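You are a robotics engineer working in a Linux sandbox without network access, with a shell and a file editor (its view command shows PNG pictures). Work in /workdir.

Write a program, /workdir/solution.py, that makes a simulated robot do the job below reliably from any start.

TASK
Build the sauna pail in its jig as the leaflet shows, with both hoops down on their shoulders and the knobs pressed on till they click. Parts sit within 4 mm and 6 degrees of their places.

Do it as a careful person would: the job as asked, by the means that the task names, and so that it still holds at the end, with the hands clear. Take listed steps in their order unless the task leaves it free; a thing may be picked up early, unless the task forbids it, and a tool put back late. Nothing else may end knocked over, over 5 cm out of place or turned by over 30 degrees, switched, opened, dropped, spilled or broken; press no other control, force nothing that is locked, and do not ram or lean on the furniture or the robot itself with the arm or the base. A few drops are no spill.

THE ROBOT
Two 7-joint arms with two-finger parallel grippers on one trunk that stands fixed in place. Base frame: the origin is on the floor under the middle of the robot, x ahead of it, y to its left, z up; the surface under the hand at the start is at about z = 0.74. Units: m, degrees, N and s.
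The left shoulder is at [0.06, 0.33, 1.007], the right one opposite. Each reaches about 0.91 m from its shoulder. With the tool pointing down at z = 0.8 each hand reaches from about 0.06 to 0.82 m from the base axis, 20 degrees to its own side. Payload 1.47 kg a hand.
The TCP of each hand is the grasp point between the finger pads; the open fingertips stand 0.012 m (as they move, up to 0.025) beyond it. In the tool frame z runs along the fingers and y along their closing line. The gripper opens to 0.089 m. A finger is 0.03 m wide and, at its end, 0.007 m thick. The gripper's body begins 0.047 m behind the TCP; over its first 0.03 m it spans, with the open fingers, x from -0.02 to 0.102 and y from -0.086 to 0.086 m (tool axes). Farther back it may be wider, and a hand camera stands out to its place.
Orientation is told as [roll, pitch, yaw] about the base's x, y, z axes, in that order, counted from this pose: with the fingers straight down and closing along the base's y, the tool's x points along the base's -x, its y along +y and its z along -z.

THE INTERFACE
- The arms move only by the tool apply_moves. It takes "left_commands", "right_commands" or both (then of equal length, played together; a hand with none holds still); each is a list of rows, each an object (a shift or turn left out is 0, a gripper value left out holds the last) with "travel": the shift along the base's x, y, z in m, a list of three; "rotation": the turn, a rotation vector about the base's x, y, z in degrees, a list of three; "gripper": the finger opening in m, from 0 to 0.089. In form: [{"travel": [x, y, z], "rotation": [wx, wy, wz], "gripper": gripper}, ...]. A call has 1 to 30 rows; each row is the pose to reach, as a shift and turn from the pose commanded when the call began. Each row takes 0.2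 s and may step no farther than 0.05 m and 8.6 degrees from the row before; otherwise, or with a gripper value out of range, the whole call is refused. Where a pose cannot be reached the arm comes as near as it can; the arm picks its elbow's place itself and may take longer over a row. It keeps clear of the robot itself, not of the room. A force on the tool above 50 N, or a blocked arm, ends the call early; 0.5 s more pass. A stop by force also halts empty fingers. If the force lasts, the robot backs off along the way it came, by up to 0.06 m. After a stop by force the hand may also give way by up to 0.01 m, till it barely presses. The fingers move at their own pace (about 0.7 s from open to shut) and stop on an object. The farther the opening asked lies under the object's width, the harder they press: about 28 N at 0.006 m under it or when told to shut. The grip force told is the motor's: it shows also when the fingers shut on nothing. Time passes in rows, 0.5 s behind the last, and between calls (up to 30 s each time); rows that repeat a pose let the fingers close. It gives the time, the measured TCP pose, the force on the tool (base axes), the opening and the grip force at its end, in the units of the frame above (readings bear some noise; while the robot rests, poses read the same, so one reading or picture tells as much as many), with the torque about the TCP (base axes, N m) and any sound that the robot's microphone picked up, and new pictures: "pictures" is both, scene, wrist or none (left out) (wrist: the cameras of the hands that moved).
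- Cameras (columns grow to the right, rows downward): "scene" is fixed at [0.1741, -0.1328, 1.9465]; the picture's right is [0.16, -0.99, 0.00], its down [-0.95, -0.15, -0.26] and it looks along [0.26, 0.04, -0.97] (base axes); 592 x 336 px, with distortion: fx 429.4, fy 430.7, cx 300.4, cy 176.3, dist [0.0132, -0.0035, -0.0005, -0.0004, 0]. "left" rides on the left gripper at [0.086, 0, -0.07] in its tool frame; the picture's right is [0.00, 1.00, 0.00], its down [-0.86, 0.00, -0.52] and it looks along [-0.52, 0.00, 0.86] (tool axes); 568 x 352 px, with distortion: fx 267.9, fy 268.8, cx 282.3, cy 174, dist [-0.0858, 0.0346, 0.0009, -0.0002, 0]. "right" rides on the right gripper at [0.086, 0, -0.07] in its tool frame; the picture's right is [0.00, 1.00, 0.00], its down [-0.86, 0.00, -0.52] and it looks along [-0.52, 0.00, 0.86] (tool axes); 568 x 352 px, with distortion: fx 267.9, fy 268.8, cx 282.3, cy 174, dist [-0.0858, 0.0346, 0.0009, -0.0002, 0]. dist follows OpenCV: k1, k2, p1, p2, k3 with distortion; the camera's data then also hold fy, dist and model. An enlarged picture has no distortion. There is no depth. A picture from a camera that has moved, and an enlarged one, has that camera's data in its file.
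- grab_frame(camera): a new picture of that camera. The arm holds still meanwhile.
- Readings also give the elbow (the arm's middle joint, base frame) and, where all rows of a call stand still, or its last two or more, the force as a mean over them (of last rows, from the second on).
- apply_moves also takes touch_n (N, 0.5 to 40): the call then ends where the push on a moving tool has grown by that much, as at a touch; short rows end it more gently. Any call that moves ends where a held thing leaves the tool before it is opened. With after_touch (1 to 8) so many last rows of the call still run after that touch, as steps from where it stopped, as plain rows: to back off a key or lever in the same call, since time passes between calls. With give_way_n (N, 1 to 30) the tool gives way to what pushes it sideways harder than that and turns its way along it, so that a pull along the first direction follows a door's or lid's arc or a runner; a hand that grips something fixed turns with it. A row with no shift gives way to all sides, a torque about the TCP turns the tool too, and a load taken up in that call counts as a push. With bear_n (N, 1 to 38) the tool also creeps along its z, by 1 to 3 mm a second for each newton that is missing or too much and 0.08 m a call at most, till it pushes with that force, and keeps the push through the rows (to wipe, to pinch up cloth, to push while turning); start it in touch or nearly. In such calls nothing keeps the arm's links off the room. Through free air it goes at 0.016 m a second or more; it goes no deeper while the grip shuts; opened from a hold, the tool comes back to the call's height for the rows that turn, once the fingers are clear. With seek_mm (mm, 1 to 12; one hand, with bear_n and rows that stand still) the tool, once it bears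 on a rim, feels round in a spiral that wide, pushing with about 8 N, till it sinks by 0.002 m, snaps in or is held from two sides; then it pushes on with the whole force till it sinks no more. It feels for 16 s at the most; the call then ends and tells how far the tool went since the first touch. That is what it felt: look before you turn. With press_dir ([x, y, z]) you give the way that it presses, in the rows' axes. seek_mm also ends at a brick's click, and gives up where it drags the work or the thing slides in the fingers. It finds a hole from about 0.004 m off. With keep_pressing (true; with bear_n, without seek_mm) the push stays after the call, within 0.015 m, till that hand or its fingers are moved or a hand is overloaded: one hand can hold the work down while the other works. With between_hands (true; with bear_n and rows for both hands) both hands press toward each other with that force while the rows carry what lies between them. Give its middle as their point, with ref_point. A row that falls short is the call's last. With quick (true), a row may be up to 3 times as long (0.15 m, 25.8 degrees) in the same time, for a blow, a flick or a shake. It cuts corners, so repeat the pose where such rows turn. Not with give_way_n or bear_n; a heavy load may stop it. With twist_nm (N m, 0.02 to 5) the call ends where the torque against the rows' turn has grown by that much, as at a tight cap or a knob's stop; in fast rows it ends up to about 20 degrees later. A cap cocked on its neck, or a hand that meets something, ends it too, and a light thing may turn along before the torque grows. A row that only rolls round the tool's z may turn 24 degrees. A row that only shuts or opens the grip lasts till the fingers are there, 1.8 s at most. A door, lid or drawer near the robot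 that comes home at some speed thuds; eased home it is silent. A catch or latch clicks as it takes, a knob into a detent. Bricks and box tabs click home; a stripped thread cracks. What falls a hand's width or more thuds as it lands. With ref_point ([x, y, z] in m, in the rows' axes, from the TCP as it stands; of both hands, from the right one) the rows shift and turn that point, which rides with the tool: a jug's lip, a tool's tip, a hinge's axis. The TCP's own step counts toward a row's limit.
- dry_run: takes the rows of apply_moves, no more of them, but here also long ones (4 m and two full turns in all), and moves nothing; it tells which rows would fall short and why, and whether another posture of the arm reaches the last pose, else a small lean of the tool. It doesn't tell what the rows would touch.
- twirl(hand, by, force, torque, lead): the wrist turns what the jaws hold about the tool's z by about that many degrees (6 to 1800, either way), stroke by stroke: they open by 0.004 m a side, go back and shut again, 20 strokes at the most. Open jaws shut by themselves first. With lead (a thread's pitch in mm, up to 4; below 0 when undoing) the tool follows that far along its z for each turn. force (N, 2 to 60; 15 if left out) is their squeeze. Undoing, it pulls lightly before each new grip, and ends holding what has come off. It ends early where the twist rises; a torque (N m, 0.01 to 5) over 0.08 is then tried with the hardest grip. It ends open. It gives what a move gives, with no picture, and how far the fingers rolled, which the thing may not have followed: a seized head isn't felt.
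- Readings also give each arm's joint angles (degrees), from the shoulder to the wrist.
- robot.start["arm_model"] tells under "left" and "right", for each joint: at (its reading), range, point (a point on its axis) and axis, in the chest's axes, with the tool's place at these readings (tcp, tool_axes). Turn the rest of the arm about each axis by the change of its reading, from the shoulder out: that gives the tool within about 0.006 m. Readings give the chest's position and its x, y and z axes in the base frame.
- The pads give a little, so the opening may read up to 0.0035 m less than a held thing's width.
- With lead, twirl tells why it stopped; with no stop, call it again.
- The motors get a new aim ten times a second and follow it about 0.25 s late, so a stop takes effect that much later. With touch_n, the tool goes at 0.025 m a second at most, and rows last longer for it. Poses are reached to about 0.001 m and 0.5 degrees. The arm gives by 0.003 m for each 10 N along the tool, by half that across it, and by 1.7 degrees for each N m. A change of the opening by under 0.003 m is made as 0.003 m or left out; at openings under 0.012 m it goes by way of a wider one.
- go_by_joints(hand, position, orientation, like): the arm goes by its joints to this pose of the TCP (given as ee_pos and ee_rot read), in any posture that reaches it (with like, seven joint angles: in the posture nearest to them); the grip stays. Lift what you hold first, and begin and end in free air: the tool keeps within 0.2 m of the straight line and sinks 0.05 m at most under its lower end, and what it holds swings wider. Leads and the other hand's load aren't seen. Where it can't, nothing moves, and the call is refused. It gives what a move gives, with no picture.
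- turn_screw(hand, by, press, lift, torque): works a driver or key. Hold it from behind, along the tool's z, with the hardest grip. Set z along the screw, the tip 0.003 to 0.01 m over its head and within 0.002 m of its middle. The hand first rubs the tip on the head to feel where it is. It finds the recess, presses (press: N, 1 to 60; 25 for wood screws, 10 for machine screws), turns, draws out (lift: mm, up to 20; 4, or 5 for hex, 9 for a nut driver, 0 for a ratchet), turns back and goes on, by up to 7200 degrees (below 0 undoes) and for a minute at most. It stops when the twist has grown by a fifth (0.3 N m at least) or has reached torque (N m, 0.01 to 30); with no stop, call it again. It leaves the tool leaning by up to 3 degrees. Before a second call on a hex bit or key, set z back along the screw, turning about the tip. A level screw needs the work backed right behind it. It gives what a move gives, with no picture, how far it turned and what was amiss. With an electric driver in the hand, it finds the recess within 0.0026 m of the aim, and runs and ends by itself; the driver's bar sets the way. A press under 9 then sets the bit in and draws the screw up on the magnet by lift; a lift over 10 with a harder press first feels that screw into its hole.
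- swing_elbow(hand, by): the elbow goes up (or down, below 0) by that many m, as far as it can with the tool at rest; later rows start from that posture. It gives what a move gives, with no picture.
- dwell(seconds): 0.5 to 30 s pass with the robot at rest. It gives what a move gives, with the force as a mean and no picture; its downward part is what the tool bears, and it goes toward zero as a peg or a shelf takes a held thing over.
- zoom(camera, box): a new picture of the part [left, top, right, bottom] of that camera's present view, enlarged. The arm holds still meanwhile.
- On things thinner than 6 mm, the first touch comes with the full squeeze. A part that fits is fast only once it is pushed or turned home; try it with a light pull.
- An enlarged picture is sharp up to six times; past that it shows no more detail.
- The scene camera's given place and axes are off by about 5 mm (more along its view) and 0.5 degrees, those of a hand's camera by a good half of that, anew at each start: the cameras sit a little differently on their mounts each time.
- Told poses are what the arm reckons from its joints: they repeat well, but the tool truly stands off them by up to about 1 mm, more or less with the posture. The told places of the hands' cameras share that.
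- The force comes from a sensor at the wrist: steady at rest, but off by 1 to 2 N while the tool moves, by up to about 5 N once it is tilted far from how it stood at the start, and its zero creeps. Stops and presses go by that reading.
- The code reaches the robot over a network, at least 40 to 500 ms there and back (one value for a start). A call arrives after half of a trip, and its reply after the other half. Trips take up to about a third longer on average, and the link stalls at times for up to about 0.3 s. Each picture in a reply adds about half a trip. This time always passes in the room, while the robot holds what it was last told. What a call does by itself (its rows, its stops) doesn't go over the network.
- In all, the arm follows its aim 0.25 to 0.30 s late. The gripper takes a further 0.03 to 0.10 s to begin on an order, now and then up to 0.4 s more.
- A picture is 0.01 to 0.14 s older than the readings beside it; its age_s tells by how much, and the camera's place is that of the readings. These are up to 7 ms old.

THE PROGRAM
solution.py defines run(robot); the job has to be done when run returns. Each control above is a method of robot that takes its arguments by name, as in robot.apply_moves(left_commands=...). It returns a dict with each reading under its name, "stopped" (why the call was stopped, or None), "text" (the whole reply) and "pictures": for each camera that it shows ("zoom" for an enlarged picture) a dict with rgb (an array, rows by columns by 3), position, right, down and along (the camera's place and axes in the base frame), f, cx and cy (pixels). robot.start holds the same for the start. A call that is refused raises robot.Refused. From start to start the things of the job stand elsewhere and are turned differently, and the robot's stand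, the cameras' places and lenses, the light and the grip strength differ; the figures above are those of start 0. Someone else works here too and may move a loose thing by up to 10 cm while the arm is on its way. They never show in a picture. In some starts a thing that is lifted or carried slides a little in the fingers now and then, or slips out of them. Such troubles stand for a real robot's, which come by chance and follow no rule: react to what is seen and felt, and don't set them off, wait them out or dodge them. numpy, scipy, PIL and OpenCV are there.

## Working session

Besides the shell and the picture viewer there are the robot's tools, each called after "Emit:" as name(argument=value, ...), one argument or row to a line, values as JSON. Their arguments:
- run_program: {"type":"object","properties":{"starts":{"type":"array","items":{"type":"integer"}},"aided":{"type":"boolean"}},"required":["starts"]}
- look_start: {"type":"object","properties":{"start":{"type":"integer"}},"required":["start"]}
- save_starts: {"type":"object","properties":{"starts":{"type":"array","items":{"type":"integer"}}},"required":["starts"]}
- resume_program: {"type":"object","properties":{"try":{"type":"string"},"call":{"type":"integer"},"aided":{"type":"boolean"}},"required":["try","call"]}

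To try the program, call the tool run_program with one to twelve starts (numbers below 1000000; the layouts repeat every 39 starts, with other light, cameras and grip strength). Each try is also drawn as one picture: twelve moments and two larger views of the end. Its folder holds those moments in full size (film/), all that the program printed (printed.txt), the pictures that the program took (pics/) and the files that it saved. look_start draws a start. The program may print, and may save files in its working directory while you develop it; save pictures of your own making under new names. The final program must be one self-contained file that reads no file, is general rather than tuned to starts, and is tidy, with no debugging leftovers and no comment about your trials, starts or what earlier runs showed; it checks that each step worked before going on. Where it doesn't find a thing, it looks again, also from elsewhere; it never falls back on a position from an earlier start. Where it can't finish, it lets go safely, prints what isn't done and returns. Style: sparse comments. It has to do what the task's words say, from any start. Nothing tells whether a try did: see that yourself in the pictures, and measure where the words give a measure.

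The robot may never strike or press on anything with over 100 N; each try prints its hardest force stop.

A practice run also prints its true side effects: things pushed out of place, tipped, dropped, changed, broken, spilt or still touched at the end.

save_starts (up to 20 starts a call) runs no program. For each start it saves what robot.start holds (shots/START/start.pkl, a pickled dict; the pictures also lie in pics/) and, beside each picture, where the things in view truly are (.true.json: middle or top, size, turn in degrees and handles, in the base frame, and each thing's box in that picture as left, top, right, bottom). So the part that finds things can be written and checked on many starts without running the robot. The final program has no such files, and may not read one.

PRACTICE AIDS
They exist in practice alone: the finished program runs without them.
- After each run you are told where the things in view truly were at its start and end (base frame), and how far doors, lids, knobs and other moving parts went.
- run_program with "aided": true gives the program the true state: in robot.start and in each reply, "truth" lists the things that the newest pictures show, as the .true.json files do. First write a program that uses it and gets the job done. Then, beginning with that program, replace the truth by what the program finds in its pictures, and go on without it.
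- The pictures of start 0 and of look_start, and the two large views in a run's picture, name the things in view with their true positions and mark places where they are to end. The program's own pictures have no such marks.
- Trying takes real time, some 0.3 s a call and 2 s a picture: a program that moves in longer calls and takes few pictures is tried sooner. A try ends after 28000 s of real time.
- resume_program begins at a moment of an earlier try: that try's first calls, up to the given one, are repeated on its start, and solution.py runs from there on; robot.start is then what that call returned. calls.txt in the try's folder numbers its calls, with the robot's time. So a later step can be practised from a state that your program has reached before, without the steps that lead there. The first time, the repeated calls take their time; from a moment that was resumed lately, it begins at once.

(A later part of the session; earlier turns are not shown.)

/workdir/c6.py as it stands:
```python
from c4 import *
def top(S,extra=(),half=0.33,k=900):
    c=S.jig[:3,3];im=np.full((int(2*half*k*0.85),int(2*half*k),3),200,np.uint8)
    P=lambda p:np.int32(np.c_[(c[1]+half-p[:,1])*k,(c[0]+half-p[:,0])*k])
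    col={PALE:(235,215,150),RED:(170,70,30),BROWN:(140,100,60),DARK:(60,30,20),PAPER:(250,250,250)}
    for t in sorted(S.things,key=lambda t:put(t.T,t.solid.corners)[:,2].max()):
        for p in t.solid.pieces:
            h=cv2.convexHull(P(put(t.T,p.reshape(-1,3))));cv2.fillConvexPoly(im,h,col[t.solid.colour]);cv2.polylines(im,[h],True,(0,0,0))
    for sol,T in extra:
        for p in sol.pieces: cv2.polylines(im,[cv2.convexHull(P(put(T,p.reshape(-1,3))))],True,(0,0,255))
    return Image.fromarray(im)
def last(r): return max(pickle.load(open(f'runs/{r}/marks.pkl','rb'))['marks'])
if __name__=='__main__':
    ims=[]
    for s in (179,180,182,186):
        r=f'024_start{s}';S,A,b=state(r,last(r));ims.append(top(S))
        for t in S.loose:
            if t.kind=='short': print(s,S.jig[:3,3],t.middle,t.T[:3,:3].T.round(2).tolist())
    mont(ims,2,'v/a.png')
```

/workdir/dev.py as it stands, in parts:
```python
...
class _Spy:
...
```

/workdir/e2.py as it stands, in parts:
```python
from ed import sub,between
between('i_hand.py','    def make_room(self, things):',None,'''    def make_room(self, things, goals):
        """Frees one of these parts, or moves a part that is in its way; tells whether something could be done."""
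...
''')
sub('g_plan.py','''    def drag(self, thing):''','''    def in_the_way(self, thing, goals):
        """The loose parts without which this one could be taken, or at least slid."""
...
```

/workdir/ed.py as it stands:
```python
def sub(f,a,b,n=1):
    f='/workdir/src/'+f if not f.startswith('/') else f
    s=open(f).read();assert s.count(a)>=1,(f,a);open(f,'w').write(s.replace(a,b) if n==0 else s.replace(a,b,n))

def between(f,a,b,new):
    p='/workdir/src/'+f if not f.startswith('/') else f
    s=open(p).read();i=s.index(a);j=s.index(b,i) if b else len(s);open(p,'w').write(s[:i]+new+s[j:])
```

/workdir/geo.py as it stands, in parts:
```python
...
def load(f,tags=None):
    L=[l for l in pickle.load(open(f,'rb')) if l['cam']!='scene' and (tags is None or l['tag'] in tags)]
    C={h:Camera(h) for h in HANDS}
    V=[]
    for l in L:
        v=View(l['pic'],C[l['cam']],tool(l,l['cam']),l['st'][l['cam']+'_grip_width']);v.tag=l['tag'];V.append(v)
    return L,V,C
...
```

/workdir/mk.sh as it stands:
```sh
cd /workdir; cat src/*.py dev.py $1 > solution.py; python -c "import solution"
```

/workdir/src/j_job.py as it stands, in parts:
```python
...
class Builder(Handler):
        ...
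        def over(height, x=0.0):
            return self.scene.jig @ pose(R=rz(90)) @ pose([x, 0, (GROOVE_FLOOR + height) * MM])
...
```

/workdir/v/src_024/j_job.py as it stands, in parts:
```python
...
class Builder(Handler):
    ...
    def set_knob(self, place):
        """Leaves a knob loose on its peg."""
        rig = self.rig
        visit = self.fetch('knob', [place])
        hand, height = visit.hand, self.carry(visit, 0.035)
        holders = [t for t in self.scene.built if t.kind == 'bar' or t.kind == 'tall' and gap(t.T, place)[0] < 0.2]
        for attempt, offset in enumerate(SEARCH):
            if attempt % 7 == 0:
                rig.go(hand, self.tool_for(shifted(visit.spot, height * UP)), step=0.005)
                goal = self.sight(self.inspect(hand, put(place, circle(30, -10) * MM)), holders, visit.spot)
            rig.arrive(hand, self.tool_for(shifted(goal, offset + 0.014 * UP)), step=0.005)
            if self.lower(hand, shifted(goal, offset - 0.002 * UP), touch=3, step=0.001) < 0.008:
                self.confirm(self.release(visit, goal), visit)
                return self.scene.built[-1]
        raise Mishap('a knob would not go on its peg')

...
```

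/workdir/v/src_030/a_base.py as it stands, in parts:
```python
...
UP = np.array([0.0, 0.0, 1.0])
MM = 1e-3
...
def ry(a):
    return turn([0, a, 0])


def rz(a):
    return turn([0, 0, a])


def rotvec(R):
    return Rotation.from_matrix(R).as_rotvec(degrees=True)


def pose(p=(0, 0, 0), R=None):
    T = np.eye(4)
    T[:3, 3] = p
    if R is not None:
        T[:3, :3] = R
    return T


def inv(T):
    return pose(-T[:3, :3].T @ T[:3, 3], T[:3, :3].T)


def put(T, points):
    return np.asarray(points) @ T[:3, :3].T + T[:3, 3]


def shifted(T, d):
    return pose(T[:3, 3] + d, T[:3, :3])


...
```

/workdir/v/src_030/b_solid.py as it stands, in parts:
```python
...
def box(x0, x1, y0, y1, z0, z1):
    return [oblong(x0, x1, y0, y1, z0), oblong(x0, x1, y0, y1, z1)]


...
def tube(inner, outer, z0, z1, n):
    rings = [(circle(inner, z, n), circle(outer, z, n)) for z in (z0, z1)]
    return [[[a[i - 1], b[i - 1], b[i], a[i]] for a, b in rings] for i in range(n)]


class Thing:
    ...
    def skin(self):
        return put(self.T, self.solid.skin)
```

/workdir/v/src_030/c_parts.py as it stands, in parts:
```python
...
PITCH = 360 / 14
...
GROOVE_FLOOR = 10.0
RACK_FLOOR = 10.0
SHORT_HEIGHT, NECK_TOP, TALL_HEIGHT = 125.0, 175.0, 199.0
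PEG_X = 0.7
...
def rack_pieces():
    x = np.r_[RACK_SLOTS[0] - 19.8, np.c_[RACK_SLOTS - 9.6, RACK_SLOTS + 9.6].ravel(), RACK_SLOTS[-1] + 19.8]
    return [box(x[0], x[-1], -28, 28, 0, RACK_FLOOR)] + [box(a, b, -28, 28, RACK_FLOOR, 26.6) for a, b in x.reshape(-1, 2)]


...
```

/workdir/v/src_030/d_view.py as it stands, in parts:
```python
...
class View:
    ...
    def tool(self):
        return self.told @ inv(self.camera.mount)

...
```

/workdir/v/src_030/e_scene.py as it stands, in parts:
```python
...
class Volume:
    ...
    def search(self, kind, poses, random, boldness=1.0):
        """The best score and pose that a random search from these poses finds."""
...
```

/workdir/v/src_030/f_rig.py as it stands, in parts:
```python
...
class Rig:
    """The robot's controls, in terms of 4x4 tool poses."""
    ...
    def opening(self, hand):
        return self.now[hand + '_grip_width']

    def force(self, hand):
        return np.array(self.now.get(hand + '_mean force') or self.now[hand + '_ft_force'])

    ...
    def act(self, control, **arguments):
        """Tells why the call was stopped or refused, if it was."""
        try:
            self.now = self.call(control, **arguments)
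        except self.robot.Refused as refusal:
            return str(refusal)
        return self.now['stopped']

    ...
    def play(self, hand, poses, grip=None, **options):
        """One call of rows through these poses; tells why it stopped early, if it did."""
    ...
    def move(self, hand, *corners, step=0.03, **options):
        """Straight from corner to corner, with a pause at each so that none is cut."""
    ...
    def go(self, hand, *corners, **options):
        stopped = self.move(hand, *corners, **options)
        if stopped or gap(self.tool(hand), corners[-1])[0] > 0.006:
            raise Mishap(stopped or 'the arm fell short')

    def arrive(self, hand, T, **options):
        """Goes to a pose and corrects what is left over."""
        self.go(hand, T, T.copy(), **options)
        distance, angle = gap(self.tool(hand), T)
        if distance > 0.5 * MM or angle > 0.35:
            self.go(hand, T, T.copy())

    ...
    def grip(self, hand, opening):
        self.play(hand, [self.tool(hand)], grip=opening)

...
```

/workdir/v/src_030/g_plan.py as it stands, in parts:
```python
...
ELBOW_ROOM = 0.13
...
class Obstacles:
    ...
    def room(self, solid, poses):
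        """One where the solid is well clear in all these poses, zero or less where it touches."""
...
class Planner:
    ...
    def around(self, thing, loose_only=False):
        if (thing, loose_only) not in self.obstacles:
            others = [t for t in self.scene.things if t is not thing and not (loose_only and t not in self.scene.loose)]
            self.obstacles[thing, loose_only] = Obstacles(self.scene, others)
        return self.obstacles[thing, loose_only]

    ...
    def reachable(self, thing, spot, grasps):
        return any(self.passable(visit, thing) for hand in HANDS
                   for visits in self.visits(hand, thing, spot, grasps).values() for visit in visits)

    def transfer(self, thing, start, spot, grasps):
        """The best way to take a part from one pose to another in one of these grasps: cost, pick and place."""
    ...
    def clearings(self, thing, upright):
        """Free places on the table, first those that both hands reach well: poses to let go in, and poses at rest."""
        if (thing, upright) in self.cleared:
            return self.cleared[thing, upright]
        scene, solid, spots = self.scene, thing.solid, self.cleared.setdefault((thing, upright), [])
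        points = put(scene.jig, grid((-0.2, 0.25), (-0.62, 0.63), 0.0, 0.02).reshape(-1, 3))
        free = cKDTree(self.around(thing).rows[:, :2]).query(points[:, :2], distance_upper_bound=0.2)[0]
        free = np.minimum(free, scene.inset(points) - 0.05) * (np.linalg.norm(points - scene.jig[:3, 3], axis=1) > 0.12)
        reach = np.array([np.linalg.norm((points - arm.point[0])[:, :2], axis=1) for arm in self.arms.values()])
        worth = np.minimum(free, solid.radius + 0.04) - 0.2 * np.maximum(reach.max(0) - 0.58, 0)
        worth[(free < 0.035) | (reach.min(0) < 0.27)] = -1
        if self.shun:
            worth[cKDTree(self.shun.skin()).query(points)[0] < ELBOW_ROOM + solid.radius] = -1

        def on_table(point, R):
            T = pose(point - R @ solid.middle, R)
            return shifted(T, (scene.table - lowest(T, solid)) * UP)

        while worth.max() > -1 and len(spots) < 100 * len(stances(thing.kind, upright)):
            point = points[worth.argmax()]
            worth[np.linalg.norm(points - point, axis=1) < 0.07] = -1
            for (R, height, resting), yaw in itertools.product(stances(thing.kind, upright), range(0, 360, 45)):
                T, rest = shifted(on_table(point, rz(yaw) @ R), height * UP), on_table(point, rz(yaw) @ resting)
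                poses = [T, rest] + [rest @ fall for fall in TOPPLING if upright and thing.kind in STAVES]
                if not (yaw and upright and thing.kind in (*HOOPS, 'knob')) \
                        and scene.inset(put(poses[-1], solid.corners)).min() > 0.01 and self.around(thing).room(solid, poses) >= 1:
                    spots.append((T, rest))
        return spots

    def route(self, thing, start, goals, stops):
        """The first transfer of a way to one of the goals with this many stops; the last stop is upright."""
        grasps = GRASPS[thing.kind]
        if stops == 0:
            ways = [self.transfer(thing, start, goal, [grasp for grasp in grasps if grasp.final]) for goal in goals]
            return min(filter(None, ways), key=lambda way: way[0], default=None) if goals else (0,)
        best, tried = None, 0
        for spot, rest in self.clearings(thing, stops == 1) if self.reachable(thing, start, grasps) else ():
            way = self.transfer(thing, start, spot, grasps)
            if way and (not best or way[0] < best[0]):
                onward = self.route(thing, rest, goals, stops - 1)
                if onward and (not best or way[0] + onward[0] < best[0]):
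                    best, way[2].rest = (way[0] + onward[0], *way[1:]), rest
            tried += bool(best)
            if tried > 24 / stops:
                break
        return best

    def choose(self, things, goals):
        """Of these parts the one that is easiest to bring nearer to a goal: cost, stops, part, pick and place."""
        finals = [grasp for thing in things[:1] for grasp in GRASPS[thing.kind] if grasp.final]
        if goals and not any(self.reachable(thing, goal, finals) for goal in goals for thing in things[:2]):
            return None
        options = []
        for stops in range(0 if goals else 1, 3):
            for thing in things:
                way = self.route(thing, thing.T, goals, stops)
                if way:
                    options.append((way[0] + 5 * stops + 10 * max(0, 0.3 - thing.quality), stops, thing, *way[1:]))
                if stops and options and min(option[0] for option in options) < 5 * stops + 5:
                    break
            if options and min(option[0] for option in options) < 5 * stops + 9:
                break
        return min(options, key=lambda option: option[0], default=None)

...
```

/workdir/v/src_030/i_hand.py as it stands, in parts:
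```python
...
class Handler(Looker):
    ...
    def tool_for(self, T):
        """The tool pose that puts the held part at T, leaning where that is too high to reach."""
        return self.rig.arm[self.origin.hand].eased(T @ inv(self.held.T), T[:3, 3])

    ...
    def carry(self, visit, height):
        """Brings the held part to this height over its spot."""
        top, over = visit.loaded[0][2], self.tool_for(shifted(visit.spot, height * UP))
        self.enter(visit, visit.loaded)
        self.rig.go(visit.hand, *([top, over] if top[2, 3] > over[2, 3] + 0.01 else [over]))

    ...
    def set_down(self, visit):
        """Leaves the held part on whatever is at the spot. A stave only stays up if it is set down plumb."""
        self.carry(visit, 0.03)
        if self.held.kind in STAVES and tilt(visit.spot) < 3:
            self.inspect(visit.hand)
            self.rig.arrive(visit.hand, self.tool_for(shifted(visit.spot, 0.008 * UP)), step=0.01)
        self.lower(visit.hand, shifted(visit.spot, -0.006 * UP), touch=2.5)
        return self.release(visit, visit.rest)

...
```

Emit:
resume_program(
  try="030_start261",
  call=177,
  aided=true,
)

```text
start 261: the program ran to its end; ended at 352 s after 8 calls; force stops 0; side effects: none; picture: runs/032_start261/film.png
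truly, at the start (base frame, m): tall brown stave middle [0.667, -0.32, 0.776], turned 131.0 degrees; short pale stave middle [0.411, -0.28, 0.802], turned 23.0 degrees; short pale stave middle [0.742, -0.34, 0.783], turned -170.0 degrees; short pale stave middle [0.702, -0.295, 0.802], turned -170.0 degrees; short pale stave middle [0.374, -0.218, 0.802], turned 20.0 degrees; short pale stave middle [0.424, -0.421, 0.802], turned -143.0 degrees; short pale stave middle [0.466, -0.069, 0.802], turned 169.0 degrees; tall brown stave middle [0.623, -0.075, 0.839], turned 129.0 degrees; short pale stave middle [0.528, -0.298, 0.802], turned -95.0 degrees; short pale stave middle [0.373, 0.195, 0.802], turned -100.0 degrees; short pale stave middle [0.376, 0.244, 0.802], turned -3.0 degrees; short pale stave middle [0.355, -0.114, 0.802], turned 91.0 degrees; short pale stave middle [0.372, 0.069, 0.802], turned 175.0 degrees; short pale stave middle [0.675, -0.138, 0.802], turned -43.0 degrees; wide copper hoop middle [0.576, 0.233, 0.748], turned 70.0 degrees; narrow copper hoop middle [0.475, -0.639, 0.748], turned -133.0 degrees
truly, at the end (base frame, m): tall brown stave middle [0.846, 0.197, 0.749], turned -135.0 degrees; short pale stave middle [0.411, -0.28, 0.802], turned 23.0 degrees; short pale stave middle [0.508, 0.101, 0.749], turned 135.0 degrees; short pale stave middle [0.702, -0.295, 0.802], turned -170.0 degrees; short pale stave middle [0.374, -0.218, 0.802], turned 20.0 degrees; short pale stave middle [0.424, -0.421, 0.802], turned -143.0 degrees; short pale stave middle [0.466, -0.069, 0.802], turned 169.0 degrees; tall brown stave middle [0.531, -0.11, 0.85], turned 90.0 degrees; short pale stave middle [0.528, -0.298, 0.802], turned -95.0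 degrees; short pale stave middle [0.373, 0.195, 0.802], turned -100.0 degrees; short pale stave middle [0.376, 0.244, 0.802], turned -3.0 degrees; short pale stave middle [0.355, -0.114, 0.802], turned 91.0 degrees; short pale stave middle [0.675, -0.138, 0.802], turned -43.0 degrees; wide copper hoop middle [0.576, 0.233, 0.748], turned 70.0 degrees; narrow copper hoop middle [0.475, -0.639, 0.748], turned -133.0 degrees; pail handle bar middle [0.431, 0.189, 0.747], turned -84.0 degrees
0 ([0.768, 0.119, 0.84], 0) [ 0.1  0.2 -0.1] -6.6 ([0.846, 0.197, 0.749], 88) next -0.5
```

```bash
cd /workdir && cat > x3.py <<'E'
def run(robot):
    D=pickle.load(open('/workdir/runs/030_start261/marks.pkl','rb'))
    spy=_Spy(robot);spy.start={**D['start'],**robot.start}
    rig=Rig(spy);h='right'
    def see():
        r=robot.grab_frame(camera='right')
        return [(t['centre'],t['tilt'],t['yaw'],t['foot_top_z']) for t in r['truth'] if 'tall' in t['name'] and t['centre'][0]>0.7][0]
    foot=pose([0.772,0.123,0.748],rz(-135))
    def leaned(T,foot,a): return foot@pose(R=ry(a))@inv(foot)@T
    T=leaned(rig.tool(h),foot,0.6)
    for a in LEANS:
        rig.arrive(h,T)
        s=see()
        rig.move(h,shifted(T,-0.014*UP),step=0.0015,touch_n=2.5)
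        s1=see();err=rotvec((inv(foot)@rig.tool(h)@inv(T)@foot)[:3,:3]).round(1);z=(rig.tool(h)[2,3]-T[2,3])/MM
        print(s[1],s1,err,round(z,1),rig.force(h))
        rig.play(h,[shifted(rig.tool(h),0.0003*UP)],grip=0.0436)
        ss=[see() for _ in range(6)];print([(round(put(inv(foot),s[0])[0]/MM,1),s[1]) for s in ss])
        rig.act(robot.dwell,seconds=1.5)
        s2=see();print(s2,'next',a)
        if s2[1]>3: return
        rig.grip(h,0);T=leaned(shifted(rig.tool(h),0.008*UP),foot,a);rig.go(h,shifted(rig.tool(h),0.008*UP))
LEANS=(-0.5,-1,0,-1.5,0.5,1,1.5,2,0)
E
sh mk.sh x3.py
```

```text
(no output)
```

Emit:
resume_program(
  try="030_start261",
  call=177,
  aided=true,
)

```text
start 261: the program ran to its end; ended at 378 s after 46 calls; force stops 0; side effects: none; picture: runs/033_start261/film.png
truly, at the start (base frame, m): tall brown stave middle [0.667, -0.32, 0.776], turned 131.0 degrees; short pale stave middle [0.411, -0.28, 0.802], turned 23.0 degrees; short pale stave middle [0.742, -0.34, 0.783], turned -170.0 degrees; short pale stave middle [0.702, -0.295, 0.802], turned -170.0 degrees; short pale stave middle [0.374, -0.218, 0.802], turned 20.0 degrees; short pale stave middle [0.424, -0.421, 0.802], turned -143.0 degrees; short pale stave middle [0.466, -0.069, 0.802], turned 169.0 degrees; tall brown stave middle [0.623, -0.075, 0.839], turned 129.0 degrees; short pale stave middle [0.528, -0.298, 0.802], turned -95.0 degrees; short pale stave middle [0.373, 0.195, 0.802], turned -100.0 degrees; short pale stave middle [0.376, 0.244, 0.802], turned -3.0 degrees; short pale stave middle [0.355, -0.114, 0.802], turned 91.0 degrees; short pale stave middle [0.372, 0.069, 0.802], turned 175.0 degrees; short pale stave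 middle [0.675, -0.138, 0.802], turned -43.0 degrees; wide copper hoop middle [0.576, 0.233, 0.748], turned 70.0 degrees; narrow copper hoop middle [0.475, -0.639, 0.748], turned -133.0 degrees
truly, at the end (base frame, m): tall brown stave middle [0.845, 0.197, 0.749], turned -135.0 degrees; short pale stave middle [0.411, -0.28, 0.802], turned 23.0 degrees; short pale stave middle [0.508, 0.101, 0.749], turned 135.0 degrees; short pale stave middle [0.702, -0.295, 0.802], turned -170.0 degrees; short pale stave middle [0.374, -0.218, 0.802], turned 20.0 degrees; short pale stave middle [0.424, -0.421, 0.802], turned -143.0 degrees; short pale stave middle [0.466, -0.069, 0.802], turned 169.0 degrees; tall brown stave middle [0.531, -0.105, 0.85], turned 90.0 degrees; short pale stave middle [0.528, -0.298, 0.802], turned -95.0 degrees; short pale stave middle [0.373, 0.195, 0.802], turned -100.0 degrees; short pale stave middle [0.376, 0.244, 0.802], turned -3.0 degrees; short pale stave middle [0.355, -0.114, 0.802], turned 91.0 degrees; short pale stave middle [0.675, -0.138, 0.802], turned -43.0 degrees; wide copper hoop middle [0.576, 0.233, 0.748], turned 70.0 degrees; narrow copper hoop middle [0.475, -0.639, 0.748], turned -133.0 degrees; pail handle bar middle [0.431, 0.189, 0.747], turned -84.0 degrees
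1 ([0.769, 0.12, 0.84], 1, -135.0, [0.74, 0.939]) [-0.2  0.1  0. ] -6.6 [-1.3 -1.2  0.1]
[(5.7, 0), (5.7, 0), (5.7, 0), (5.7, 0), (5.7, 0), (5.7, 0)]
([0.768, 0.119, 0.839], 0, -135.0, [0.74, 0.939]) next -0.5
1 ([0.769, 0.12, 0.84], 1, -135.0, [0.74, 0.939]) [-0.2  0.   0.1] -8.3 [-1.7 -1.  -0.1]
[(5.7, 0), (2.8, 2), (3.5, 1), (4.2, 1), (4.2, 1), (4.2, 1)]
([0.767, 0.12, 0.84], 0, -135.0, [0.74, 0.939]) next -1
1 ([0.77, 0.121, 0.84], 1, -135.0, [0.74, 0.939]) [-0.  -0.3 -0.1] -7.8 [-1.6 -1.   0.2]
[(-8.5, 8), (-81.3, 58), (-102.5, 83), (-103.9, 88), (-103.9, 88), (-103.9, 88)]
([0.845, 0.197, 0.749], 88, -135.0, [0.736, 0.763]) next 0
```

```bash
cd /workdir && cat > x3.py <<'E'
def run(robot):
    D=pickle.load(open('/workdir/runs/030_start261/marks.pkl','rb'))
    spy=_Spy(robot);spy.start={**D['start'],**robot.start}
    rig=Rig(spy);h='right'
    def see():
        r=robot.grab_frame(camera='right')
        return [(t['centre'],t['tilt'],t['yaw'],t['foot_top_z']) for t in r['truth'] if 'tall' in t['name'] and t['centre'][0]>0.7][0]
    foot=pose([0.772,0.123,0.748],rz(-135))
    def leaned(T,foot,a): return foot@pose(R=ry(a))@inv(foot)@T
    T=leaned(rig.tool(h),foot,0.6)
    for a,d in LEANS:
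        rig.arrive(h,T)
        rig.move(h,shifted(T,-0.014*UP),step=0.0015,touch_n=2.5)
        o=rig.opening(h);f=rig.force(h)[2]
        rig.play(h,[shifted(rig.tool(h),0.0001*UP)],grip=o+d*MM);o1,f1=rig.opening(h),rig.now['right_finger_force']
        s1=[see()[1] for _ in range(3)]
        rig.play(h,[shifted(rig.tool(h),0.0001*UP)],grip=0.0436)
        s2=[see()[1] for _ in range(3)];print(d,o,f,'|',o1,f1,s1,s2,'next',a)
        rig.act(robot.dwell,seconds=1.5)
        if see()[1]>3: return
        rig.grip(h,0);T=leaned(shifted(rig.tool(h),0.008*UP),foot,a);rig.go(h,shifted(rig.tool(h),0.008*UP))
LEANS=[(-0.7,d) for d in (1,0.7,1.3,0.4,1.6,1,0.7,1.3,0.4,1.6,2,2,3,3)]
E
sh mk.sh x3.py
```

```text
(no output)
```

Emit:
resume_program(
  try="030_start261",
  call=177,
  aided=true,
)

```text
start 261: the program ran to its end; ended at 354 s after 13 calls; force stops 0; side effects: none; picture: runs/034_start261/film.png
truly, at the start (base frame, m): tall brown stave middle [0.667, -0.32, 0.776], turned 131.0 degrees; short pale stave middle [0.411, -0.28, 0.802], turned 23.0 degrees; short pale stave middle [0.742, -0.34, 0.783], turned -170.0 degrees; short pale stave middle [0.702, -0.295, 0.802], turned -170.0 degrees; short pale stave middle [0.374, -0.218, 0.802], turned 20.0 degrees; short pale stave middle [0.424, -0.421, 0.802], turned -143.0 degrees; short pale stave middle [0.466, -0.069, 0.802], turned 169.0 degrees; tall brown stave middle [0.623, -0.075, 0.839], turned 129.0 degrees; short pale stave middle [0.528, -0.298, 0.802], turned -95.0 degrees; short pale stave middle [0.373, 0.195, 0.802], turned -100.0 degrees; short pale stave middle [0.376, 0.244, 0.802], turned -3.0 degrees; short pale stave middle [0.355, -0.114, 0.802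], turned 91.0 degrees; short pale stave middle [0.372, 0.069, 0.802], turned 175.0 degrees; short pale stave middle [0.675, -0.138, 0.802], turned -43.0 degrees; wide copper hoop middle [0.576, 0.233, 0.748], turned 70.0 degrees; narrow copper hoop middle [0.475, -0.639, 0.748], turned -133.0 degrees
truly, at the end (base frame, m): tall brown stave middle [0.845, 0.197, 0.749], turned -135.0 degrees; short pale stave middle [0.411, -0.28, 0.802], turned 23.0 degrees; short pale stave middle [0.508, 0.101, 0.749], turned 135.0 degrees; short pale stave middle [0.702, -0.295, 0.802], turned -170.0 degrees; short pale stave middle [0.374, -0.218, 0.802], turned 20.0 degrees; short pale stave middle [0.424, -0.421, 0.802], turned -143.0 degrees; short pale stave middle [0.466, -0.069, 0.802], turned 169.0 degrees; tall brown stave middle [0.531, -0.105, 0.85], turned 90.0 degrees; short pale stave middle [0.528, -0.298, 0.802], turned -95.0 degrees; short pale stave middle [0.373, 0.195, 0.802], turned -100.0 degrees; short pale stave middle [0.376, 0.244, 0.802], turned -3.0 degrees; short pale stave middle [0.355, -0.114, 0.802], turned 91.0 degrees; short pale stave middle [0.675, -0.138, 0.802], turned -43.0 degrees; wide copper hoop middle [0.576, 0.233, 0.748], turned 70.0 degrees; narrow copper hoop middle [0.475, -0.639, 0.748], turned -133.0 degrees; pail handle bar middle [0.431, 0.189, 0.747], turned -84.0 degrees
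1 0.0351 0.0 | 0.036 0.1 [85, 88, 88] [88, 88, 88] next -0.7
```

```bash
cd /workdir && cat > x3.py <<'E'
def run(robot):
    D=pickle.load(open('/workdir/runs/030_start261/marks.pkl','rb'))
    spy=_Spy(robot);spy.start={**D['start'],**robot.start}
    rig=Rig(spy);h='right'
    def see():
        r=robot.grab_frame(camera='right')
        return [(t['centre'],t['tilt'],t['yaw'],t['foot_top_z']) for t in r['truth'] if 'tall' in t['name'] and t['centre'][0]>0.7][0]
    foot=pose([0.772,0.123,0.748],rz(-135))
    def leaned(T,foot,a): return foot@pose(R=ry(a))@inv(foot)@T
    T=leaned(rig.tool(h),foot,0.6)
    for a,d in LEANS:
        rig.arrive(h,T);f0=rig.force(h)
        rig.move(h,shifted(T,-0.014*UP),step=0.0015,touch_n=2.5);f=rig.force(h)
        rig.play(h,[shifted(rig.tool(h),d*MM*UP)]*3);f1=rig.force(h)
        rig.play(h,[shifted(rig.tool(h),0.0001*UP)],grip=0.0436)
        s2=[see() for _ in range(4)];print(d,(f-f0).round(1),(f1-f0).round(1),[(round(put(inv(foot),s[0])[0]/MM,1),s[1]) for s in s2],'next',a)
        rig.act(robot.dwell,seconds=1.5)
        if see()[1]>3: return
        rig.grip(h,0);T=leaned(shifted(rig.tool(h),0.008*UP),foot,a);rig.go(h,shifted(rig.tool(h),0.008*UP))
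LEANS=[(-1,d) for d in (1,1,1,0.7,0.7,0.7,1.5,1.5,1.5,2,2,3)]
E
sh mk.sh x3.py
```

```text
(no output)
```

Emit:
resume_program(
  try="030_start261",
  call=177,
  aided=true,
)

```text
start 261: the program ran to its end; ended at 420 s after 76 calls; force stops 0; side effects: none; picture: runs/035_start261/film.png
truly, at the start (base frame, m): tall brown stave middle [0.667, -0.32, 0.776], turned 131.0 degrees; short pale stave middle [0.411, -0.28, 0.802], turned 23.0 degrees; short pale stave middle [0.742, -0.34, 0.783], turned -170.0 degrees; short pale stave middle [0.702, -0.295, 0.802], turned -170.0 degrees; short pale stave middle [0.374, -0.218, 0.802], turned 20.0 degrees; short pale stave middle [0.424, -0.421, 0.802], turned -143.0 degrees; short pale stave middle [0.466, -0.069, 0.802], turned 169.0 degrees; tall brown stave middle [0.623, -0.075, 0.839], turned 129.0 degrees; short pale stave middle [0.528, -0.298, 0.802], turned -95.0 degrees; short pale stave middle [0.373, 0.195, 0.802], turned -100.0 degrees; short pale stave middle [0.376, 0.244, 0.802], turned -3.0 degrees; short pale stave middle [0.355, -0.114, 0.802], turned 91.0 degrees; short pale stave middle [0.372, 0.069, 0.802], turned 175.0 degrees; short pale stave middle [0.675, -0.138, 0.802], turned -43.0 degrees; wide copper hoop middle [0.576, 0.233, 0.748], turned 70.0 degrees; narrow copper hoop middle [0.475, -0.639, 0.748], turned -133.0 degrees
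truly, at the end (base frame, m): tall brown stave middle [0.843, 0.194, 0.749], turned -135.0 degrees; short pale stave middle [0.411, -0.28, 0.802], turned 23.0 degrees; short pale stave middle [0.508, 0.101, 0.749], turned 135.0 degrees; short pale stave middle [0.702, -0.295, 0.802], turned -170.0 degrees; short pale stave middle [0.374, -0.218, 0.802], turned 20.0 degrees; short pale stave middle [0.424, -0.421, 0.802], turned -143.0 degrees; short pale stave middle [0.466, -0.069, 0.802], turned 169.0 degrees; tall brown stave middle [0.531, -0.105, 0.85], turned 90.0 degrees; short pale stave middle [0.528, -0.298, 0.802], turned -95.0 degrees; short pale stave middle [0.373, 0.195, 0.802], turned -100.0 degrees; short pale stave middle [0.376, 0.244, 0.802], turned -3.0 degrees; short pale stave middle [0.355, -0.114, 0.802], turned 91.0 degrees; short pale stave middle [0.675, -0.138, 0.802], turned -43.0 degrees; wide copper hoop middle [0.576, 0.233, 0.748], turned 70.0 degrees; narrow copper hoop middle [0.475, -0.639, 0.748], turned -133.0 degrees; pail handle bar middle [0.431, 0.189, 0.747], turned -84.0 degrees
1 [0.2 0.1 0.9] [-0.1 -0.1  0.1] [(5.7, 0), (6.4, 0), (5.7, 0), (5.7, 0)] next -1
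1 [0.3 0.2 1.1] [0.1 0.1 0.3] [(5.7, 0), (4.9, 0), (5.7, 0), (5.7, 0)] next -1
1 [0.4 0.3 1.2] [0.1 0.  0.3] [(5.7, 0), (3.5, 1), (4.9, 1), (7.1, 0)] next -1
0.7 [-0.1  0.2  1.1] [-0.2  0.2  0.3] [(7.8, 0), (6.4, 1), (6.4, 1), (7.1, 0)] next -1
0.7 [0.1 0.2 0.8] [-0.1  0.2  0.2] [(7.1, 1), (7.8, 0), (7.8, 0), (7.8, 0)] next -1
0.7 [0.2 0.2 1. ] [-0.1  0.   0.3] [(-21.2, 18), (-96.9, 75), (-100.4, 88), (-100.4, 88)] next -1
```

```bash
cd /workdir && sed -i 's/^LEANS=.*/LEANS=[(-1,d) for d in (2,2,2,2,2,2,1.5,1.5,1.5,1.5,1.5,1.5,3,3,3,3,1,1,1,1,1)]/' x3.py && sh mk.sh x3.py
```

```text
(no output)
```

Emit:
resume_program(
  try="030_start261",
  call=177,
  aided=true,
)

```text
start 261: the program ran to its end; ended at 353 s after 11 calls; force stops 0; side effects: none; picture: runs/036_start261/film.png
truly, at the start (base frame, m): tall brown stave middle [0.667, -0.32, 0.776], turned 131.0 degrees; short pale stave middle [0.411, -0.28, 0.802], turned 23.0 degrees; short pale stave middle [0.742, -0.34, 0.783], turned -170.0 degrees; short pale stave middle [0.702, -0.295, 0.802], turned -170.0 degrees; short pale stave middle [0.374, -0.218, 0.802], turned 20.0 degrees; short pale stave middle [0.424, -0.421, 0.802], turned -143.0 degrees; short pale stave middle [0.466, -0.069, 0.802], turned 169.0 degrees; tall brown stave middle [0.623, -0.075, 0.839], turned 129.0 degrees; short pale stave middle [0.528, -0.298, 0.802], turned -95.0 degrees; short pale stave middle [0.373, 0.195, 0.802], turned -100.0 degrees; short pale stave middle [0.376, 0.244, 0.802], turned -3.0 degrees; short pale stave middle [0.355, -0.114, 0.802], turned 91.0 degrees; short pale stave middle [0.372, 0.069, 0.802], turned 175.0 degrees; short pale stave middle [0.675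, -0.138, 0.802], turned -43.0 degrees; wide copper hoop middle [0.576, 0.233, 0.748], turned 70.0 degrees; narrow copper hoop middle [0.475, -0.639, 0.748], turned -133.0 degrees
truly, at the end (base frame, m): tall brown stave middle [0.844, 0.196, 0.749], turned -135.0 degrees; short pale stave middle [0.411, -0.28, 0.802], turned 23.0 degrees; short pale stave middle [0.508, 0.101, 0.749], turned 135.0 degrees; short pale stave middle [0.702, -0.295, 0.802], turned -170.0 degrees; short pale stave middle [0.374, -0.218, 0.802], turned 20.0 degrees; short pale stave middle [0.424, -0.421, 0.802], turned -143.0 degrees; short pale stave middle [0.466, -0.069, 0.802], turned 169.0 degrees; tall brown stave middle [0.531, -0.105, 0.85], turned 90.0 degrees; short pale stave middle [0.528, -0.298, 0.802], turned -95.0 degrees; short pale stave middle [0.373, 0.195, 0.802], turned -100.0 degrees; short pale stave middle [0.376, 0.244, 0.802], turned -3.0 degrees; short pale stave middle [0.355, -0.114, 0.802], turned 91.0 degrees; short pale stave middle [0.675, -0.138, 0.802], turned -43.0 degrees; wide copper hoop middle [0.576, 0.233, 0.748], turned 70.0 degrees; narrow copper hoop middle [0.475, -0.639, 0.748], turned -133.0 degrees; pail handle bar middle [0.431, 0.189, 0.747], turned -84.0 degrees
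2 [0.2 0.1 0.9] [-0.1 -0.1  0.1] [(-17.0, 14), (-99.0, 76), (-101.8, 86), (-102.5, 88)] next -1
```

```bash
cd /workdir && python - <<'E'
import glob,re
for f in sorted(glob.glob('runs/0[23]*/dev.txt')):
    L=open(f).read().splitlines()
    for i,l in enumerate(L):
        m=re.search(r'(tall|short) stops 1 (\w+) .* tilt (\d+) tool (\d+) (\d+) w (\d+)',l)
        if m and any('lower' in x for x in L[i+1:i+5]) and not any('Looking' in x or 'stops' in x for x in L[i+1:i+5]):
            nxt=[x[:50] for x in L[i+5:i+8] if 'Looking' in x or 'STOOD' in x]
            print(f[5:-8],m.groups(),nxt)
E
```

```text
027_start173 ('tall', 'right', '88', '58', '29', '36') ['STOOD 0.75 2.61 [0.0004 1.4543]']
028_start196 ('tall', 'left', '82', '40', '41', '36') []
028_start196 ('tall', 'left', '88', '46', '41', '36') []
028_start196 ('short', 'left', '90', '58', '32', '12') []
028_start207 ('short', 'right', '88', '34', '53', '36') []
028_start207 ('short', 'right', '78', '34', '53', '36') []
028_start211 ('short', 'right', '88', '34', '53', '34') []
028_start211 ('short', 'left', '0', '10', '10', '12') []
028_start211 ('short', 'right', '0', '2', '3', '12') ['@206  @206  @206  Looking again: no way was found ', '@257  @257  @257  Looking again: no way was found ']
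028_start218 ('short', 'right', '0', '32', '32', '12') []
028_start218 ('short', 'left', '88', '46', '41', '36') []
028_start220 ('tall', 'right', '88', '46', '41', '36') []
028_start220 ('short', 'left', '88', '34', '53', '36') []
028_start221 ('short', 'right', '89', '47', '42', '15') []
028_start225 ('short', 'left', '0', '30', '29', '36') []
028_start225 ('short', 'right', '88', '46', '41', '36') []
029_start221 ('short', 'left', '0', '10', '10', '12') []
029_start221 ('short', 'right', '0', '15', '14', '34') []
029_start221 ('short', 'left', '88', '46', '41', '36') []
029_start221 ('short', 'right', '88', '46', '41', '36') []
030_start247 ('short', 'left', '81', '39', '41', '36') []
030_start247 ('tall', 'left', '0', '20', '20', '9') []
030_start247 ('short', 'left', '0', '20', '20', '12') []
030_start250 ('tall', 'right', '94', '51', '43', '36') []
030_start250 ('short', 'right', '0', '20', '20', '12') []
030_start250 ('short', 'left', '88', '34', '53', '36') []
030_start250 ('short', 'right', '88', '46', '41', '36') []
030_start250 ('short', 'right', '88', '34', '53', '34') []
030_start250 ('short', 'left', '88', '47', '41', '36') []
030_start261 ('tall', 'right', '88', '46', '41', '36') ['Looking again: a tall stave is gone.']
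030_start261 ('tall', 'left', '88', '34', '53', '36') []
030_start261 ('short', 'right', '88', '34', '53', '36') []
030_start266 ('short', 'left', '87', '33', '53', '38') []
030_start266 ('short', 'right', '78', '37', '41', '36') []
030_start267 ('tall', 'left', '90', '50', '42', '17') []
030_start267 ('short', 'left', '88', '46', '41', '36') []
030_start270 ('short', 'left', '0', '20', '20', '12') []
030_start270 ('short', 'left', '0', '2', '3', '12') []
030_start270 ('short', 'left', '88', '34', '53', '36') []
030_start272 ('tall', 'right', '82', '28', '53', '36') []
030_start272 ('short', 'right', '90', '48', '42', '14') []
030_start272 ('short', 'right', '87', '45', '41', '36') []
```

```bash
cd /workdir && cat ed.py t8.py c4.py; grep -n "100.8\|86.6" src/*.py
```

```text
def sub(f,a,b,n=1):
    f='/workdir/src/'+f if not f.startswith('/') else f
    s=open(f).read();assert s.count(a)>=1,(f,a);open(f,'w').write(s.replace(a,b) if n==0 else s.replace(a,b,n))

def between(f,a,b,new):
    p='/workdir/src/'+f if not f.startswith('/') else f
    s=open(p).read();i=s.index(a);j=s.index(b,i) if b else len(s);open(p,'w').write(s[:i]+new+s[j:])
from c6 import *
def scene_of(s):
    fx,lo,out,off=pickle.load(open(f'v/scene{s}.pkl','rb'));S=Scene();S.outline=out
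    S.fixtures=[Thing(k,T) for k,T in fx];S.loose=[Thing(k,T) for k,T in lo]
    for t in S.loose: t.quality=0.4
    return S
st=pickle.load(open('shots/3/start.pkl','rb'));arms0={h:Arm(st,h) for h in HANDS}
class Sim(Builder):
    def __init__(s,S,A):
        s.scene=S;s.rig=type('R',(),{})();s.rig.arm=A;s.out=[]
    def move_on(s,things,goals,shun=None,dearest=np.inf):
        t0=time.time();c=Planner(s.rig.arm,s.scene,shun).choose(things,goals);dt=time.time()-t0
        if not c or c[0]>dearest:
            if dearest==np.inf or dt>5: s.out.append(f'no({dt:.0f}s)')
            return False
        _,n,t,a,b=c
        if n or a.cost>3 or b.cost>5: s.out.append(f'{t.kind[0]}{len(s.scene.built)}:{n}{"R" if shun else ""}{a.hand[0]}/t{tilt(t.T):.0f}/g{180-tilt(a.tool):.0f},{180-tilt(b.tool):.0f}/{a.cost:.0f},{b.cost:.0f}/{dt:.0f}s')
        t.T=b.rest
        if not n: s.scene.loose.remove(t);s.scene.built.append(t);return b
    def drag(s,things):
        for t in things:
            t0=time.time();p=Planner(s.rig.arm,s.scene).drag(t)
            if p: t.T=shifted(t.T,(p[1][-1]-p[1][0])[:3,3]);s.out.append(f'drag({time.time()-t0:.0f}s)');return True
import io
def sim(r):
    if r.isdigit(): S,A=scene_of(r),arms0
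    else: S,A,_=state(r,sorted(pickle.load(open(f'runs/{r}/marks.pkl','rb'))['marks'])[1])
    b=Sim(S,A);t0=time.time()
    try:
        for k,T in b.places():
            with contextlib.redirect_stdout(io.StringIO()): b.fetch(k,[S.jig@pose([0,0,0.131]) if k in HOOPS else T])
            S.built[-1].T=T
    except Mishap as m: b.out.append(f'FAIL {m}');top(S).save(f'v/fail{r}.png')
    print(r,int(r.split('start')[-1])%39,S.jig[:2,3].round(2),f'{time.time()-t0:.0f}s',' '.join(b.out),flush=True)
if __name__=='__main__':
    for s in sys.argv[1:]: sim(s)
from geo import *
np.set_printoptions(suppress=True,precision=2,linewidth=150)
def state(r,n):
    D=pickle.load(open(f'runs/{r}/marks.pkl','rb'));st=D['marks'][n];S=Scene()
    def f(ts):
        out=[]
        for k,T,q,c in ts: t=Thing(k,T);t.quality,t.cover=q,c;out.append(t)
        return out
    S.fixtures,S.built,S.loose,S.outline=f(st['fixtures']),f(st['built']),f(st['loose']),st['outline']
    b=Builder.__new__(Builder);b.scene=S
    return S,{h:Arm(D['start'],h) for h in HANDS},b
if __name__=='__main__':
    S,A,b=state('023_start122',475)
    k,T=b.places()[len(S.built)]
    st,th,pk,pl=Planner(A,S).choose([t for t in S.loose if t.kind==k],[T])
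    print(pk.q,pk.loaded[1],pk.loaded[0][-1][:3,3]);print(pl.q,pl.loaded[1]);print([c[:3,3] for c in pl.loaded[0]],pl.tool[:3,2])
    print(A['right'].forward(np.linspace(pk.loaded[1],pl.loaded[1],11))[0][:,:3,3])
src/c_parts.py:46:    'rim': Solid(tube(86.6, 100.8, 0, 27.7, 28), BROWN, 5),
```

```bash
cd /workdir && python - <<'E'
from ed import sub,between
sub('c_parts.py',"RACK_FLOOR = 10.0\n","RIM_RADIUS = 100.8\nRACK_FLOOR, RACK_SIDE = 10.0, 28.0\n")
sub('c_parts.py',"tube(86.6, 100.8,","tube(86.6, RIM_RADIUS,")
sub('c_parts.py',"""    return [box(x[0], x[-1], -28, 28, 0, RACK_FLOOR)] + [box(a, b, -28, 28, RACK_FLOOR, 26.6) for a, b in x.reshape(-1, 2)]""",
"""    blocks = [box(a, b, -RACK_SIDE, RACK_SIDE, RACK_FLOOR, 26.6) for a, b in x.reshape(-1, 2)]
    return [box(x[0], x[-1], -RACK_SIDE, RACK_SIDE, 0, RACK_FLOOR)] + blocks""")
sub('g_plan.py','''    def route(self''','''    def props(self, thing):
        """Places to stand a stave where the jig's rim or a rack keeps it from tipping over."""
        walls = [(self.scene.jig, k * PITCH, RIM_RADIUS, 0) for k in range(14)]
        walls += [(rack.T, yaw, RACK_SIDE, y) for rack in self.scene.fixtures if rack.kind == 'rack'
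                  for yaw in (90, -90) for y in (-116, 23, 116)]
        spots = [T @ pose(R=rz(yaw)) @ pose(np.array([x + 2.3, y, 0]) * MM) for T, yaw, x, y in walls]
        return [(T, T) for T in spots if not self.shunned(thing, T[:3, 3]) and self.around(thing).room(thing.solid, [T]) > 0.3
                and self.around(thing, loose_only=True).room(thing.solid, [T]) >= 1]

    def shunned(self, thing, points):
        return bool(self.shun) and cKDTree(self.shun.skin()).query(points)[0] < ELBOW_ROOM + thing.solid.radius

    def route(self''')
sub('g_plan.py','''        worth[(free < 0.035) | (reach.min(0) < 0.27)] = -1
        if self.shun:
            worth[cKDTree(self.shun.skin()).query(points)[0] < ELBOW_ROOM + solid.radius] = -1
''','''        worth[(free < 0.035) | (reach.min(0) < 0.27) | self.shunned(thing, points)] = -1
''')
between('g_plan.py',"        best, tried = None, 0\n","    def choose",'''        if not self.reachable(thing, start, grasps):
            return None
        tippy = thing.kind == 'tall' and stops == 1
        props = self.props(thing) if tippy else []
        best, tried = None, 0
        for k, (spot, rest) in enumerate(props + self.clearings(thing, stops == 1)):
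            way = self.transfer(thing, start, spot, grasps)
            cost = way and way[0] + 5 * (tippy and k >= len(props))
            if way and (not best or cost < best[0]):
                onward = self.route(thing, rest, goals, stops - 1)
                if onward and (not best or cost + onward[0] < best[0]):
                    best, way[2].rest = (cost + onward[0], *way[1:]), rest
            tried += bool(best) and k >= len(props)
            if tried > 24 / stops:
                break
        return best

''')
sub('i_hand.py','''        self.carry(visit, 0.03)
''','''        self.carry(visit, 0.035)
''')
sub('i_hand.py',"self.tool_for(shifted(visit.spot, 0.008 * UP)), step=0.01)","self.tool_for(shifted(visit.spot, 0.032 * UP)))")
E
sh mk.sh; sed -i 's|{a.cost:.0f},{b.cost:.0f}/{dt:.0f}s|{a.cost:.0f},{b.cost:.0f}/{c[0]:.0f}/{((b.spot-s.scene.jig)[:2,3]*1000).round().astype(int) if n else ""}{dt:.0f}s|' t8.py; export OMP_NUM_THREADS=1; (python t8.py 030_start261 030_start250 028_start196 > v/o1.txt 2>&1 &  python t8.py 030_start267 028_start220 030_start247 > v/o2.txt 2>&1; wait); cat v/o1.txt v/o2.txt
```

```text
030_start261 27 [ 0.53 -0.18] 32s no(0s) t0:2Rr/t73/g7,18/4,0/20/[239 280]2s s0:2r/t51/g19,18/7,0/30/[-65 324]1s s0:1l/t88/g34,53/5,1/15/[-81 534]2s t1:1r/t88/g46,42/1,1/8/[   8 -206]2s s13:1r/t0/g32,32/0,0/7/[-15 280]2s
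030_start250 16 [0.58 0.02] 33s t0:2l/t94/g17,16/2,0/19/[ -20 -221]3s t0:1r/t94/g51,42/1,1/8/[ 93 -45]2s s0:2r/t88/g18,18/1,0/17/[  44 -416]3s s0:1r/t88/g46,41/1,0/8/[  -4 -464]1s s9:1l/t0/g32,32/0,0/9/[ -26 -320]2s s11:1l/t88/g34,53/0,1/8/[-60 526]3s s12:1r/t88/g34,53/2,1/11/[  -4 -464]2s s13:2r/t95/g22,16/0,0/17/[   0 -522]3s s13:1r/t94/g51,43/1,1/9/[  -4 -464]1s
028_start196 1 [ 0.48 -0.13] 23s t0:1r/t82/g40,42/1,1/9/[ 101 -206]2s s13:2l/t90/g20,20/0,0/17/[-162  267]5s s13:1l/t90/g45,45/1,1/8/[-94 260]2s
030_start267 33 [ 0.43 -0.08] 19s t1:2l/t90/g16,10/0,0/16/[287 425]5s s13:1l/t88/g46,41/1,0/8/[-100  266]1s
028_start220 25 [ 0.48 -0.13] 25s no(0s) drag(8s) t1:2r/t83/g32,18/1,0/19/[250 390]4s t1:1l/t88/g46,42/1,1/8/[-23 101]2s
030_start247 13 [ 0.58 -0.08] 14s s0:1l/t81/g39,41/0,0/8/[  5 284]2s t1:1l/t0/g20,20/0,0/6/[-38 205]2s s13:1l/t0/g20,20/0,0/6/[-25 300]2s
```

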